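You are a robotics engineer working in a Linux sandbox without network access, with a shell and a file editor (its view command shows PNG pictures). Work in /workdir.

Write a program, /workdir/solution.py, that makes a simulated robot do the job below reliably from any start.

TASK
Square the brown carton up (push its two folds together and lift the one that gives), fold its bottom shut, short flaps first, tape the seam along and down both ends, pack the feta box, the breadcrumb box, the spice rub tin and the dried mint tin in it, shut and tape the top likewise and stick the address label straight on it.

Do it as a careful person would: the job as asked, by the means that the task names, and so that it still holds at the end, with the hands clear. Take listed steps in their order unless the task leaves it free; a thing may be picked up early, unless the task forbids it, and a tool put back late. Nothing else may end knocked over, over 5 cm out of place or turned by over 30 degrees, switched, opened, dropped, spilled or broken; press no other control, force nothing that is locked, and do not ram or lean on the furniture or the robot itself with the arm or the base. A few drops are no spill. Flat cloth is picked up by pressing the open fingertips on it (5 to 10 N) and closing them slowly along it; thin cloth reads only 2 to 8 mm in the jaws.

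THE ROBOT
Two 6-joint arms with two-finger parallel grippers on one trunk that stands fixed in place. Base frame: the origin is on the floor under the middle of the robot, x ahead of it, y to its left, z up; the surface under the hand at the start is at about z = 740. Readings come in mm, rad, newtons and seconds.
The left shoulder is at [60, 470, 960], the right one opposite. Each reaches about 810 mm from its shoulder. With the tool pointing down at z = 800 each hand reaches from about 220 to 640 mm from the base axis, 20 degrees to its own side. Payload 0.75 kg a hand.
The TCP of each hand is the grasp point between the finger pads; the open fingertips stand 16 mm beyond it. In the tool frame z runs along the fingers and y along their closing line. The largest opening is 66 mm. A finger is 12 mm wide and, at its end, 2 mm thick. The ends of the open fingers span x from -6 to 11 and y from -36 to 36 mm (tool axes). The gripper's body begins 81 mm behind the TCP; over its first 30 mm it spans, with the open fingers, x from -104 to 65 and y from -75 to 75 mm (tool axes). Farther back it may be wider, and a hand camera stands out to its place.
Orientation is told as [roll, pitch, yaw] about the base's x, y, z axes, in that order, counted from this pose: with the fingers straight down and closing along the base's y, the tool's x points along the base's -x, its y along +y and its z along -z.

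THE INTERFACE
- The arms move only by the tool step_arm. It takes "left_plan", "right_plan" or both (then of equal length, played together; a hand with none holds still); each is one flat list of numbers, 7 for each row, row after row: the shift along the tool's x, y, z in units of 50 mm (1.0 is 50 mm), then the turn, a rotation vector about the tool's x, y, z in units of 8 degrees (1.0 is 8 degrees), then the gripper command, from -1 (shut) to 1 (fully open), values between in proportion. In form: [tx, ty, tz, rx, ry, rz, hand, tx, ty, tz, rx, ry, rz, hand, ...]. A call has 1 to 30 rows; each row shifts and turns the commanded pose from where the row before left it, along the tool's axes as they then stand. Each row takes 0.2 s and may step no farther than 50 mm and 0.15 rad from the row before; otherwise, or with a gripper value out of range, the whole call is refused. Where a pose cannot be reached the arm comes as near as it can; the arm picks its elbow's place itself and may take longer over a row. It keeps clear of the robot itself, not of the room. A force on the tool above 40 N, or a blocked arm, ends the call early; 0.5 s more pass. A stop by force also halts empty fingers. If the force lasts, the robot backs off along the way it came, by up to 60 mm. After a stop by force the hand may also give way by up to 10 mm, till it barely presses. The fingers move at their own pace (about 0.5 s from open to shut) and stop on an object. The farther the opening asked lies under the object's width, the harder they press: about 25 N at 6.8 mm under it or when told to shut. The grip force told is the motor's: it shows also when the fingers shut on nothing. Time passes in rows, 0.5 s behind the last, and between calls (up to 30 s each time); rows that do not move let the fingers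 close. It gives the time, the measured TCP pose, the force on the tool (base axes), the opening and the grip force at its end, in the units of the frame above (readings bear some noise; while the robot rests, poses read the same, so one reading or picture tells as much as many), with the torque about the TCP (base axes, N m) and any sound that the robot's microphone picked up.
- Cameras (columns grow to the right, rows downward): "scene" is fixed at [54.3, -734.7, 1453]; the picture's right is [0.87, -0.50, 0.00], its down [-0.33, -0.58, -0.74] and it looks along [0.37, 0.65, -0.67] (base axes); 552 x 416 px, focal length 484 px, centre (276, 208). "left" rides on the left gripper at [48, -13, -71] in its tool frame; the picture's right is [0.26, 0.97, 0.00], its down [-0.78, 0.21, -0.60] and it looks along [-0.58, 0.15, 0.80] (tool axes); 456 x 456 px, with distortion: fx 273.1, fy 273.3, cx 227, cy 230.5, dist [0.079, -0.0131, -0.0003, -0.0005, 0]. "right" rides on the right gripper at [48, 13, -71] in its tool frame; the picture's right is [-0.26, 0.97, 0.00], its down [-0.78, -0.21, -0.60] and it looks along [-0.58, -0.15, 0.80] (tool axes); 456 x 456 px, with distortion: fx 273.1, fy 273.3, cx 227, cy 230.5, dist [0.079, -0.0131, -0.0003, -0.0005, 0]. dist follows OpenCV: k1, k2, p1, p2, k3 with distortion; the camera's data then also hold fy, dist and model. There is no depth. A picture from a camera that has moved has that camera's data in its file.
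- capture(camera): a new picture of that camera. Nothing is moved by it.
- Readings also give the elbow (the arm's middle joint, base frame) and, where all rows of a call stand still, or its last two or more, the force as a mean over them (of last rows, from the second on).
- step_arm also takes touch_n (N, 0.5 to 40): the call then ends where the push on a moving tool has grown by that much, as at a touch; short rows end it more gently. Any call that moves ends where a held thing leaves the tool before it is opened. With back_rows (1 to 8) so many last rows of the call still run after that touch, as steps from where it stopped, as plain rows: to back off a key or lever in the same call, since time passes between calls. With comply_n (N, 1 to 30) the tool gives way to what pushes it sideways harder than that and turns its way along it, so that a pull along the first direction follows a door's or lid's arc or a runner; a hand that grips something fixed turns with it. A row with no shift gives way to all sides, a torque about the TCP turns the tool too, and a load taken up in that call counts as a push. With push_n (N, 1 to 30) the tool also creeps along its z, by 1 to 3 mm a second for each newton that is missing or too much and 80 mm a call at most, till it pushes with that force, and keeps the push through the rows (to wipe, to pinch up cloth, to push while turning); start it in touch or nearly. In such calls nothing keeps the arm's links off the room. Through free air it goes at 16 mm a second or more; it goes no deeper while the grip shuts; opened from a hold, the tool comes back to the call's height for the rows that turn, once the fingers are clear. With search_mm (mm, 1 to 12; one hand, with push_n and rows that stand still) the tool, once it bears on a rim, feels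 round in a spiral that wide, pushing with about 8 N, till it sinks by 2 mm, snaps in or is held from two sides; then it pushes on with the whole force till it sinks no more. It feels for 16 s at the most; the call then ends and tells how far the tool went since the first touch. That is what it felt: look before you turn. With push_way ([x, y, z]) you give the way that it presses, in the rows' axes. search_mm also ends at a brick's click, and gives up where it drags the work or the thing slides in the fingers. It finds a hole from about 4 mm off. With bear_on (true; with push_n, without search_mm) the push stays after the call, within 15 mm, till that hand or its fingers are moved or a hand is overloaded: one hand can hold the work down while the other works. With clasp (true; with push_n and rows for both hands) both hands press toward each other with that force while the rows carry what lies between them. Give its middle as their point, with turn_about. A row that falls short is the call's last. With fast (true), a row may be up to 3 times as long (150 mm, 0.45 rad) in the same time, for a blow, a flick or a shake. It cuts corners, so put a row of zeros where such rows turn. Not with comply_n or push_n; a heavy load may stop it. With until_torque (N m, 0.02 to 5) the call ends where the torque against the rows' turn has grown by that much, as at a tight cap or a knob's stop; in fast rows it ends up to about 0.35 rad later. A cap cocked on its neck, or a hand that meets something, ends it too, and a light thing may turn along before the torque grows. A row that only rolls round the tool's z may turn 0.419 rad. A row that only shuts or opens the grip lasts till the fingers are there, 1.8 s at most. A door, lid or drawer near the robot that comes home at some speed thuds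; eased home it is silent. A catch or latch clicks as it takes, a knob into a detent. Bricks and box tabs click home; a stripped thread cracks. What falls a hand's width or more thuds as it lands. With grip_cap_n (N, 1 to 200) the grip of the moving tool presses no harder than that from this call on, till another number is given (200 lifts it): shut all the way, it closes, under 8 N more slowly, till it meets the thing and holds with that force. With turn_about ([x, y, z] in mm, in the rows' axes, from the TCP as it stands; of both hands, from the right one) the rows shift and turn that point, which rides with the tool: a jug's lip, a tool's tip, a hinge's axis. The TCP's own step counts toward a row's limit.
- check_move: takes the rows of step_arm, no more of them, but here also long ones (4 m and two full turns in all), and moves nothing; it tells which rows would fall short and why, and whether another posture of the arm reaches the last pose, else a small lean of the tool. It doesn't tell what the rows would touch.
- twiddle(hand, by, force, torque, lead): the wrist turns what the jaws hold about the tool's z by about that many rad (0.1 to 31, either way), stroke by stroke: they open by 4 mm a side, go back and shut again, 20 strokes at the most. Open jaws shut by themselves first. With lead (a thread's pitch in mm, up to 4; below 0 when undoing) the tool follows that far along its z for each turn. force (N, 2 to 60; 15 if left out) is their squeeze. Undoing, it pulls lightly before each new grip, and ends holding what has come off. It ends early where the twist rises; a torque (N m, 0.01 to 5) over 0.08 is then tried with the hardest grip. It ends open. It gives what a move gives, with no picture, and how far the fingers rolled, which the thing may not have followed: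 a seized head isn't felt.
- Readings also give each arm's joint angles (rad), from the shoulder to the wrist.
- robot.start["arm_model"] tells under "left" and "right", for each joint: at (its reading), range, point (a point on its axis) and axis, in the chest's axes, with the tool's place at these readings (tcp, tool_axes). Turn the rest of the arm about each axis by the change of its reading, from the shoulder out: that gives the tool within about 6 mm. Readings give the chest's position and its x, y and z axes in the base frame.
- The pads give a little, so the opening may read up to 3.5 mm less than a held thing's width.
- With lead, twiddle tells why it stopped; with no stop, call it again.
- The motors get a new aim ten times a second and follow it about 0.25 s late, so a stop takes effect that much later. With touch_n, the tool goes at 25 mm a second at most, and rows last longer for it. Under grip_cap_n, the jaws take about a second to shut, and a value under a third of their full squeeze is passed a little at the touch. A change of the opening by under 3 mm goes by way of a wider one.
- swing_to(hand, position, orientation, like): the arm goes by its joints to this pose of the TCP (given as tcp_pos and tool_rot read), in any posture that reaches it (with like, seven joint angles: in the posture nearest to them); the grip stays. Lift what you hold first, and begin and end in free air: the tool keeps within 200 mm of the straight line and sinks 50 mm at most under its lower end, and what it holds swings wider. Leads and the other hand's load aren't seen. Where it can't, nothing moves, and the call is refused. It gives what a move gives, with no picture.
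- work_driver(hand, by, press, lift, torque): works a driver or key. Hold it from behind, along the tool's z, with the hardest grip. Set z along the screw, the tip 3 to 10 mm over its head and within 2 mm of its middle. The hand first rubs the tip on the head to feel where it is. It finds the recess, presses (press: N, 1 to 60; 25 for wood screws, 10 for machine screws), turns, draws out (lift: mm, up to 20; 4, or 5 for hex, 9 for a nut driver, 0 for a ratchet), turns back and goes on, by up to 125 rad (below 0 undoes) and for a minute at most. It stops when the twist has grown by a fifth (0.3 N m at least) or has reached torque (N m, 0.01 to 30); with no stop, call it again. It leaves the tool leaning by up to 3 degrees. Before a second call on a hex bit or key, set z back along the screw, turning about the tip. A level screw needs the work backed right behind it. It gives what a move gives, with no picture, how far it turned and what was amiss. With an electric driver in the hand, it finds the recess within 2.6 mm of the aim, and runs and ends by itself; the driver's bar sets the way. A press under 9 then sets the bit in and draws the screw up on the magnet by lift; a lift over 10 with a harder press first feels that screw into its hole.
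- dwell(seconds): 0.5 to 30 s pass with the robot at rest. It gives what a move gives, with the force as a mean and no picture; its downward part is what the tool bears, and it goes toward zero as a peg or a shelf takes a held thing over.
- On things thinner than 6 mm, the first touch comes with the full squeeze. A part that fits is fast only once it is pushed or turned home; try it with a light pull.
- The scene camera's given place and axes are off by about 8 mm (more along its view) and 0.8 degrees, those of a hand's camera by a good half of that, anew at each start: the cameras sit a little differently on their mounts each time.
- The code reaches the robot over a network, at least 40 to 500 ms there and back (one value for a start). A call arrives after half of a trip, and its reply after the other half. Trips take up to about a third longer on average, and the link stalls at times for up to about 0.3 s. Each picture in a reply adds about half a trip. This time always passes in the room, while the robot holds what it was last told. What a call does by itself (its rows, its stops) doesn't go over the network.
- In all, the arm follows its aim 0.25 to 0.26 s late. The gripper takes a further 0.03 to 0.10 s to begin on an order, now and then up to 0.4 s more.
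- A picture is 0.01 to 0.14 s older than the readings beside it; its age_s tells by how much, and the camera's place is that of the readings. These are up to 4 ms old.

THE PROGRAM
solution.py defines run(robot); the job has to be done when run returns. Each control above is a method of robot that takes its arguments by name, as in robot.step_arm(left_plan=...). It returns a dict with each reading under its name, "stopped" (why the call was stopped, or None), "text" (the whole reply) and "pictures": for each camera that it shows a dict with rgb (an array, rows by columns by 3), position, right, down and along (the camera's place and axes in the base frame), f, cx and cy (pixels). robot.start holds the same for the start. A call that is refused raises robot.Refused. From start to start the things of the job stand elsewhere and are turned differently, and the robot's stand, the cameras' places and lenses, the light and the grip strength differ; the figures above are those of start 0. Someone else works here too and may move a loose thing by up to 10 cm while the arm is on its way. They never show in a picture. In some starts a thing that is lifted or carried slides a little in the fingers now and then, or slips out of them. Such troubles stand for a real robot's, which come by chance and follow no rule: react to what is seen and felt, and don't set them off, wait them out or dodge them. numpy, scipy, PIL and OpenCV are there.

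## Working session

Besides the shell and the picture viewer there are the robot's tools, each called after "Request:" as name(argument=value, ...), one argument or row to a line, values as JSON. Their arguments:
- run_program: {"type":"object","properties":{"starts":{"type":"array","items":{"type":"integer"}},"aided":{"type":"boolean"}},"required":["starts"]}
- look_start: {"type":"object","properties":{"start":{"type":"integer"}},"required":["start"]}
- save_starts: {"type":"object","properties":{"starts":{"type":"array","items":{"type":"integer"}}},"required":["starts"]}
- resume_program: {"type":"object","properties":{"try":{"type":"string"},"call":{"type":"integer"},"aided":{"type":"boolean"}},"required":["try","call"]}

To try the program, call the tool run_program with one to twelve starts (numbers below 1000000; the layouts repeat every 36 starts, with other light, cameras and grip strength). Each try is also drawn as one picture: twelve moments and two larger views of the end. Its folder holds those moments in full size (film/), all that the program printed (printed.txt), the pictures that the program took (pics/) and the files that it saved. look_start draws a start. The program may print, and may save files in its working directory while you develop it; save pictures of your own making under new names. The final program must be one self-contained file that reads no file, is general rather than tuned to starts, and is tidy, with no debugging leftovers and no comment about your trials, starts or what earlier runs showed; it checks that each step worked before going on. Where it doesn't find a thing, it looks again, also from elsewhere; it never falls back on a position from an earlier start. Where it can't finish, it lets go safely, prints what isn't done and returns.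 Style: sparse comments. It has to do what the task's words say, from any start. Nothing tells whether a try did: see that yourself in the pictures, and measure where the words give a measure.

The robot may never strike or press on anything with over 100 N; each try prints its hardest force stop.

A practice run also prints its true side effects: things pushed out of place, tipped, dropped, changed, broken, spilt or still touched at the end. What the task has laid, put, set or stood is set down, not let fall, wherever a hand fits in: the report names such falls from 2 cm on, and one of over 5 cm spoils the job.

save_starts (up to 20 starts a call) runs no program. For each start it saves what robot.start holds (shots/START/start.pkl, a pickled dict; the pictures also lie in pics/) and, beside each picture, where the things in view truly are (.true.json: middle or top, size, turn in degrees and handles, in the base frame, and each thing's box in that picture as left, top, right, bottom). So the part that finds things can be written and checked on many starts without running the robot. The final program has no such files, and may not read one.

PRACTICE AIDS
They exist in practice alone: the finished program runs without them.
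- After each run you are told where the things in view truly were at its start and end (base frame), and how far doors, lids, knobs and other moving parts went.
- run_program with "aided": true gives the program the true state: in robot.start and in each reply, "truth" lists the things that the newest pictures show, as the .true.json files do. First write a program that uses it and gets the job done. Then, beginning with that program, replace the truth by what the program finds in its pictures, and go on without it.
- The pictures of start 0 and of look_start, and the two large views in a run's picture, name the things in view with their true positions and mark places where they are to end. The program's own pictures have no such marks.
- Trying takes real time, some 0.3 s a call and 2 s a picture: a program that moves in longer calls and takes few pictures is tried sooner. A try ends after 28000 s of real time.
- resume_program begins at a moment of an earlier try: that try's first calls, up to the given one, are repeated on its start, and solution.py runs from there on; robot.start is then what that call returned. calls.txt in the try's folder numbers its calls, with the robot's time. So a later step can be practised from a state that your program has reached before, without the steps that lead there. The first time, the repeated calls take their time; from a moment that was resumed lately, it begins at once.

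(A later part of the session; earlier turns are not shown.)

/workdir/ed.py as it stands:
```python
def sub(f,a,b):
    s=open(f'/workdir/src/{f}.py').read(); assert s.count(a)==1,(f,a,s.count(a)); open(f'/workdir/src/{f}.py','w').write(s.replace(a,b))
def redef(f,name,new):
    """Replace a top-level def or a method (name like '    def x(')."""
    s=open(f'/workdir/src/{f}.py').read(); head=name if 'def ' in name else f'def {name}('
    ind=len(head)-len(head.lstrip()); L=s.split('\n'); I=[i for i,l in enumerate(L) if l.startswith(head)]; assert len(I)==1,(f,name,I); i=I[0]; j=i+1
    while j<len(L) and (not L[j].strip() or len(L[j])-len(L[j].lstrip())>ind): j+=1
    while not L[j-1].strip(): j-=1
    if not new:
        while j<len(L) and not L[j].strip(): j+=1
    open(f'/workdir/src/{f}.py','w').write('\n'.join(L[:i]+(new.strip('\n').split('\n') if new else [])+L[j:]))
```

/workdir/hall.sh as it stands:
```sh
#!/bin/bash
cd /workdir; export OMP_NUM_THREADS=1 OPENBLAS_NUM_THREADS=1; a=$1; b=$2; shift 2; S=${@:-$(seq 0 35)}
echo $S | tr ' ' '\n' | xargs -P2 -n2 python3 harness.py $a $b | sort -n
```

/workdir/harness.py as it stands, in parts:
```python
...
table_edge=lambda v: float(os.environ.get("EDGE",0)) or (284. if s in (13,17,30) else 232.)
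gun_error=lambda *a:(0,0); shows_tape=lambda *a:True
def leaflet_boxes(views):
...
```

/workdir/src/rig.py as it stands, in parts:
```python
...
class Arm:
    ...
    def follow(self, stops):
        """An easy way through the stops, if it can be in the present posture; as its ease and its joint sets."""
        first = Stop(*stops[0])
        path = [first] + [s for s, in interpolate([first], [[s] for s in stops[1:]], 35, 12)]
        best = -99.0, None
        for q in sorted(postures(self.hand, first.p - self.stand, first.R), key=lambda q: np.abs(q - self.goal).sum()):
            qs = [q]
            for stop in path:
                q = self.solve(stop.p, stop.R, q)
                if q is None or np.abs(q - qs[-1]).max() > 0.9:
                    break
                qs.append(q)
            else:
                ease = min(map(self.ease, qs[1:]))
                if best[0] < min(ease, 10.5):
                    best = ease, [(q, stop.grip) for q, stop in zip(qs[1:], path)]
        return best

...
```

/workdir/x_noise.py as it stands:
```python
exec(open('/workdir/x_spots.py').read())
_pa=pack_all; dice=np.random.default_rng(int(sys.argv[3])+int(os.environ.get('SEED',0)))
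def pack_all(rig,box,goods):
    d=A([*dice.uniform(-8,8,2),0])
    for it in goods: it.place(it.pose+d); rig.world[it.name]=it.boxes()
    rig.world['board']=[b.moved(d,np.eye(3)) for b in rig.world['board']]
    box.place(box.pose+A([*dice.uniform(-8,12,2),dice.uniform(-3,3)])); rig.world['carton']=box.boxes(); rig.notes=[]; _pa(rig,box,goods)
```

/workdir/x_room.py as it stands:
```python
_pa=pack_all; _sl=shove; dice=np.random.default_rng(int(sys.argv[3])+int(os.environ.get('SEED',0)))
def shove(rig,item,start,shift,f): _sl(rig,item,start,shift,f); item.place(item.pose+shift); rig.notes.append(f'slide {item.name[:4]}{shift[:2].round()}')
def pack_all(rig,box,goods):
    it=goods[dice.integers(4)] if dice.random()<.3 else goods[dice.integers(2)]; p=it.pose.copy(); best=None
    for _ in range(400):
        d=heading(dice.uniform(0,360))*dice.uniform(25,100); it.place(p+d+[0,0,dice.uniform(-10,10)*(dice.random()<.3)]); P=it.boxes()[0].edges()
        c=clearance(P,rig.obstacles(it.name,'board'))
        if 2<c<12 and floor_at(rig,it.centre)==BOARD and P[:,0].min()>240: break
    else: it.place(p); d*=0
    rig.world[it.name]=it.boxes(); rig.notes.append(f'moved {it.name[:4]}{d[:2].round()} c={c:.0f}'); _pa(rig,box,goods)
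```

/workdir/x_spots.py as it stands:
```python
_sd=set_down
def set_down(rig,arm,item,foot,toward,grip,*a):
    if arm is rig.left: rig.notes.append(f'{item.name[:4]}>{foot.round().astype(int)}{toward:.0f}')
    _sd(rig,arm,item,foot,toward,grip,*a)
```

```bash
cd /workdir; python3 - <<'EOF'
from ed import *
sub('pack','''        best = -99.0, None
        for h, grip in holds:''','''        best = -99.0, holds[0]
        for h, grip in holds:''')
EOF
sed -i 's/^gun_error=lambda/Item.shows_in=lambda *a:True; gun_error=lambda/; s/traceback.print_exc(limit=-3); res=.EXC./res="EXC "+repr(sys.exc_info()[1])+str(traceback.extract_tb(sys.exc_info()[2])[-1])/' harness.py;  X=x_noise.py ./hall.sh 6 7 2>&1 | sed 's/set_down:r=[0-9]//g' | cut -c1-150;  X=x_room.py ./hall.sh 6 7 2>&1 | sed 's/set_down:r=[0-9]//g' | cut -c1-170 | grep "slide\|FAIL\|EXC"
```

```text
0 ok t=695 p=47 cpu=7 feta>[275 -60 740]135 spic>[325  30 748]60  
1 ok t=712 p=49 cpu=5 feta>[300  15 740]45 brea>[300  15 740]45 spic>[300  15 740]60  drie>[300  15 740]60
2 ok t=678 p=47 cpu=8 spic>[300  15 748]60  drie>[300  15 748]60
3 ok t=702 p=49 cpu=7 feta>[300  15 740]90 brea>[300  15 740]90 spic>[300  15 740]60  
4 ok t=723 p=51 cpu=6 feta>[300  15 740]45 brea>[300  15 740]45 spic>[300  15 740]60  drie>[300  15 740]60
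5 ok t=717 p=49 cpu=5 feta>[300  15 740]45 brea>[300  15 740]45 spic>[300  15 740]60  drie>[300  15 740]60
6 ok t=711 p=49 cpu=5 feta>[300  15 740]45 brea>[300  15 740]45 spic>[300  15 740]60  drie>[300  15 740]60
7 ok t=712 p=49 cpu=5 feta>[300  15 740]45 brea>[300  15 740]45 spic>[300  15 740]60  drie>[300  15 740]60
8 ok t=705 p=49 cpu=7 feta>[300  15 740]0 brea>[300  15 740]0 spic>[300  15 740]60  
9 ok t=690 p=47 cpu=8 feta>[275 -90 740]135 spic>[325  15 748]60  
10 ok t=703 p=49 cpu=7 feta>[300   0 740]0 brea>[300   0 740]0 set_down:r=-1 drie>[300 -15 740]60
11 ok t=753 p=51 cpu=10 feta>[275 -90 740]135 spic>[325  15 748]60  drie>[325  15 748]195
12 ok t=727 p=51 cpu=7 feta>[300  15 740]45 brea>[300  15 740]45 spic>[300  15 740]60  drie>[300  15 740]60
13 ok t=730 p=49 cpu=5 feta>[339  15 740]90 brea>[364  15 740]90 spic>[339  15 740]105  drie>[364  15 740]150
14 ok t=733 p=49 cpu=7 feta>[300 -15 740]180 brea>[300 -15 740]180 set_down:r=-1 drie>[300 -15 740]60 
15 ok t=745 p=51 cpu=10 feta>[325  15 748]45 spic>[325  15 748]60  drie>[325  15 748]195
16 ok t=699 p=49 cpu=14 spic>[300  15 748]60  drie>[300  15 748]60
17 ok t=737 p=51 cpu=6 feta>[364  15 740]0 brea>[364  15 740]45 spic>[364  15 740]60 set_down:r=-1 drie>[364  15 740]60 
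18 ok t=718 p=49 cpu=7 feta>[300 -30 740]180 brea>[300 -30 740]180 spic>[275 -30 740]60  
19 ok t=710 p=49 cpu=5 feta>[300   0 740]0 brea>[300   0 740]0 spic>[300 -15 740]60  drie>[300 -15 740]60
20 ok t=715 p=49 cpu=5 feta>[300  15 740]45 brea>[300  15 740]45 spic>[300  15 740]60  drie>[300  15 740]60
21 ok t=718 p=49 cpu=5 feta>[300  15 740]0 brea>[300  15 740]0 spic>[300   0 740]60  drie>[300  15 740]60
22 ok t=713 p=49 cpu=5 feta>[300  15 740]45 brea>[300  15 740]45 spic>[300  15 740]60  drie>[300  15 740]60
23 ok t=707 p=49 cpu=5 feta>[300  15 740]0 brea>[300  15 740]0 spic>[300  15 740]60  drie>[300  15 740]60
24 ok t=713 p=49 cpu=5 feta>[300   0 740]90 brea>[300   0 740]0 spic>[300   0 740]60  drie>[300   0 740]60
25 ok t=711 p=49 cpu=5 feta>[300  15 740]45 brea>[300  15 740]45 spic>[300  15 740]60  drie>[300  15 740]60
26 ok t=724 p=49 cpu=8 feta>[275 -30 740]180 brea>[275 -30 740]0  drie>[300 -30 740]150 
27 ok t=714 p=49 cpu=5 feta>[300  15 740]45 brea>[300  15 740]45 spic>[300  15 740]60  drie>[300  15 740]60
28 ok t=711 p=49 cpu=7 feta>[300 -15 740]0 brea>[300   0 740]0 spic>[300 -15 740]60  
29 ok t=683 p=49 cpu=8 feta>[360  60 748]90 spic>[360  15 748]60  
30 ok t=730 p=49 cpu=11 feta>[314 -45 740]135 brea>[314 -30 740]135 set_down:r=-1 drie>[364  45 748]60
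31 ok t=715 p=49 cpu=5 feta>[300  15 740]45 brea>[300  15 740]45 spic>[300  15 740]60  drie>[300  15 740]60
32 ok t=713 p=49 cpu=5 feta>[300  15 740]45 brea>[300  15 740]45 spic>[300  15 740]60  drie>[300  15 740]60
33 ok t=720 p=49 cpu=5 feta>[300  15 740]45 brea>[300  15 740]45 spic>[300  15 740]60  drie>[300  15 740]60
34 ok t=715 p=49 cpu=8 feta>[275 -45 740]0 spic>[325  45 748]60  drie>[325  45 748]60
35 ok t=707 p=49 cpu=9 feta>[275 -75 740]270 brea>[400  30 748]270 set_down:r=-1 drie>[300  15 748]60
0 ok t=719 p=49 cpu=12 moved brea[ 67. -55.] c=7 shove:r=-0 slide brea[-1. 25.] pick_up:r=4 shove:r:breadc=0
5 ok t=746 p=53 cpu=11 moved brea[-38.  29.] c=9 slide feta[-1. 25.]  shove:l:feta b=0
6 ok t=746 p=53 cpu=13 moved brea[-36.  39.] c=7 slide feta[ 0. 25.]  shove:l:feta b=0
7 ok t=742 p=53 cpu=12 moved feta[-31.  37.] c=5 slide feta[  2. -25.]  shove:l:feta b=0
8 ok t=727 p=53 cpu=11 moved feta[-32.  34.] c=3 slide feta[24. -6.]  shove:l:feta b=0
9 ok t=724 p=53 cpu=9 moved brea[ 6. 35.] c=10 slide feta[-5. 24.] shove:l:feta b=0
10 ok t=730 p=53 cpu=11 moved feta[25. 36.] c=10 slide feta[  1. -25.]  shove:l:feta b=0
14 ok t=740 p=53 cpu=10 moved brea[ 45. -24.] c=12 slide feta[  3. -25.]  shove:l:feta b=0
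16 ok t=730 p=57 cpu=16 moved brea[-36.  28.] c=6 slide feta[-25.  -1.]  shove:l:feta b=0
19 ok t=718 p=51 cpu=9 moved brea[-33.  23.] c=11 slide feta[-25.  -3.]  shove:l:feta b=0
21 ok t=745 p=53 cpu=13 moved brea[18. 39.] c=5 slide feta[-1. 25.]  shove:l:feta b=0
23 ok t=706 p=51 cpu=12 moved feta[-42.   2.] c=5 slide feta[24.  6.]  shove:l:feta b=0
25 ok t=734 p=53 cpu=11 moved feta[-37. -27.] c=9 slide feta[25. -1.]  shove:l:feta b=0
26 ok t=759 p=53 cpu=12 moved brea[-13. -41.] c=2 slide feta[ -2. -25.]  shove:l:feta b=0
29 ok t=741 p=53 cpu=21 moved brea[  4. -54.] c=9 shove:r=1 slide brea[-17.  19.] shove:r:breadc=0
31 ok t=738 p=53 cpu=13 moved feta[-31.  13.] c=12 slide feta[25. -2.]  shove:l:feta b=0
34 ok t=760 p=53 cpu=11 moved feta[-31. -45.] c=4 slide feta[-3. 25.]  shove:l:feta b=0
```

```bash
cd /workdir && ./mk.sh 'LAST=10' && wc -l src/*.py solution.py && cat mk.sh && cat src/main.py
```

```text
   121 src/base.py
    51 src/body.py
   160 src/calib.py
    39 src/cam.py
    89 src/carry.py
    96 src/dev.py
    30 src/exp63.py
     4 src/exp71.py
   178 src/fold.py
    87 src/label.py
    61 src/main.py
   197 src/pack.py
   387 src/rig.py
   186 src/see.py
   181 src/square.py
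   246 src/tape.py
   341 src/things.py
  2449 solution.py
  4903 total
#!/bin/bash
cd /workdir; for f in base cam body rig calib see things square carry fold tape pack label main $2; do cat src/$f.py; echo; echo; done > solution.py
[ "$1" = final ] || { cat src/dev.py >> solution.py; echo -e "$1" >> solution.py; }
python3 -m py_compile solution.py
class Job:
    def __init__(self, rig):
        self.rig, self.sleeve, self.box, self.goods, self.gun, self.label = rig, None, None, [], None, None

    def look_round(self):
        self.sleeve, self.goods, self.gun, self.label = survey(self.rig)

    def square(self):
        bring_gun(self.rig, self.gun, ASIDE)
        square_up(self.rig, self.sleeve)

    def stand(self):
        self.box = stand_up(self.rig, self.sleeve)

    def fold(self):
        fold_flaps(self.rig, self.box)

    def tape(self):
        tape_seam(self.rig, self.box, self.gun)

    def turn(self):
        self.box = turn_over(self.rig, self.box)
        open_wide(self.rig, self.box)

    def fill(self):
        pack_all(self.rig, self.box, self.goods)

    def address(self):
        stick_label(self.rig, self.box, self.label)

    def steps(self):
        return [('finding the things', self.look_round), ('squaring the carton up', self.square), ('standing it bottom up', self.stand),
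                ('folding the bottom', self.fold), ('taping the bottom', self.tape), ('turning the carton over', self.turn),
                ('packing the goods', self.fill), ('folding the top', self.fold), ('taping the top', self.tape),
                ('sticking the label on', self.address)]

    def clear_hands(self):
        rig = self.rig
        for arm in rig.arms.values():
            thing = arm.load and arm.load.thing
            with contextlib.suppress(Failed):
                if isinstance(thing, Gun):
                    lay_gun_down(rig, thing, thing.home)
                elif isinstance(thing, Item):
                    set_down(rig, arm, thing, thing.foot, thing.turn, thing.grip)
        back_off(rig)
        for arm in rig.arms.values():
            with contextlib.suppress(Failed):
                rig.travel(arm, PARKED)


def run(robot):
    job = Job(Rig(robot))
    steps = job.steps()
    try:
        while steps:
            steps[0][1]()
            steps.pop(0)
    except Failed as reason:
        print(f'Stopped because {reason}. Not done: {", ".join(name for name, _ in steps)}.')
    job.clear_hands()
```

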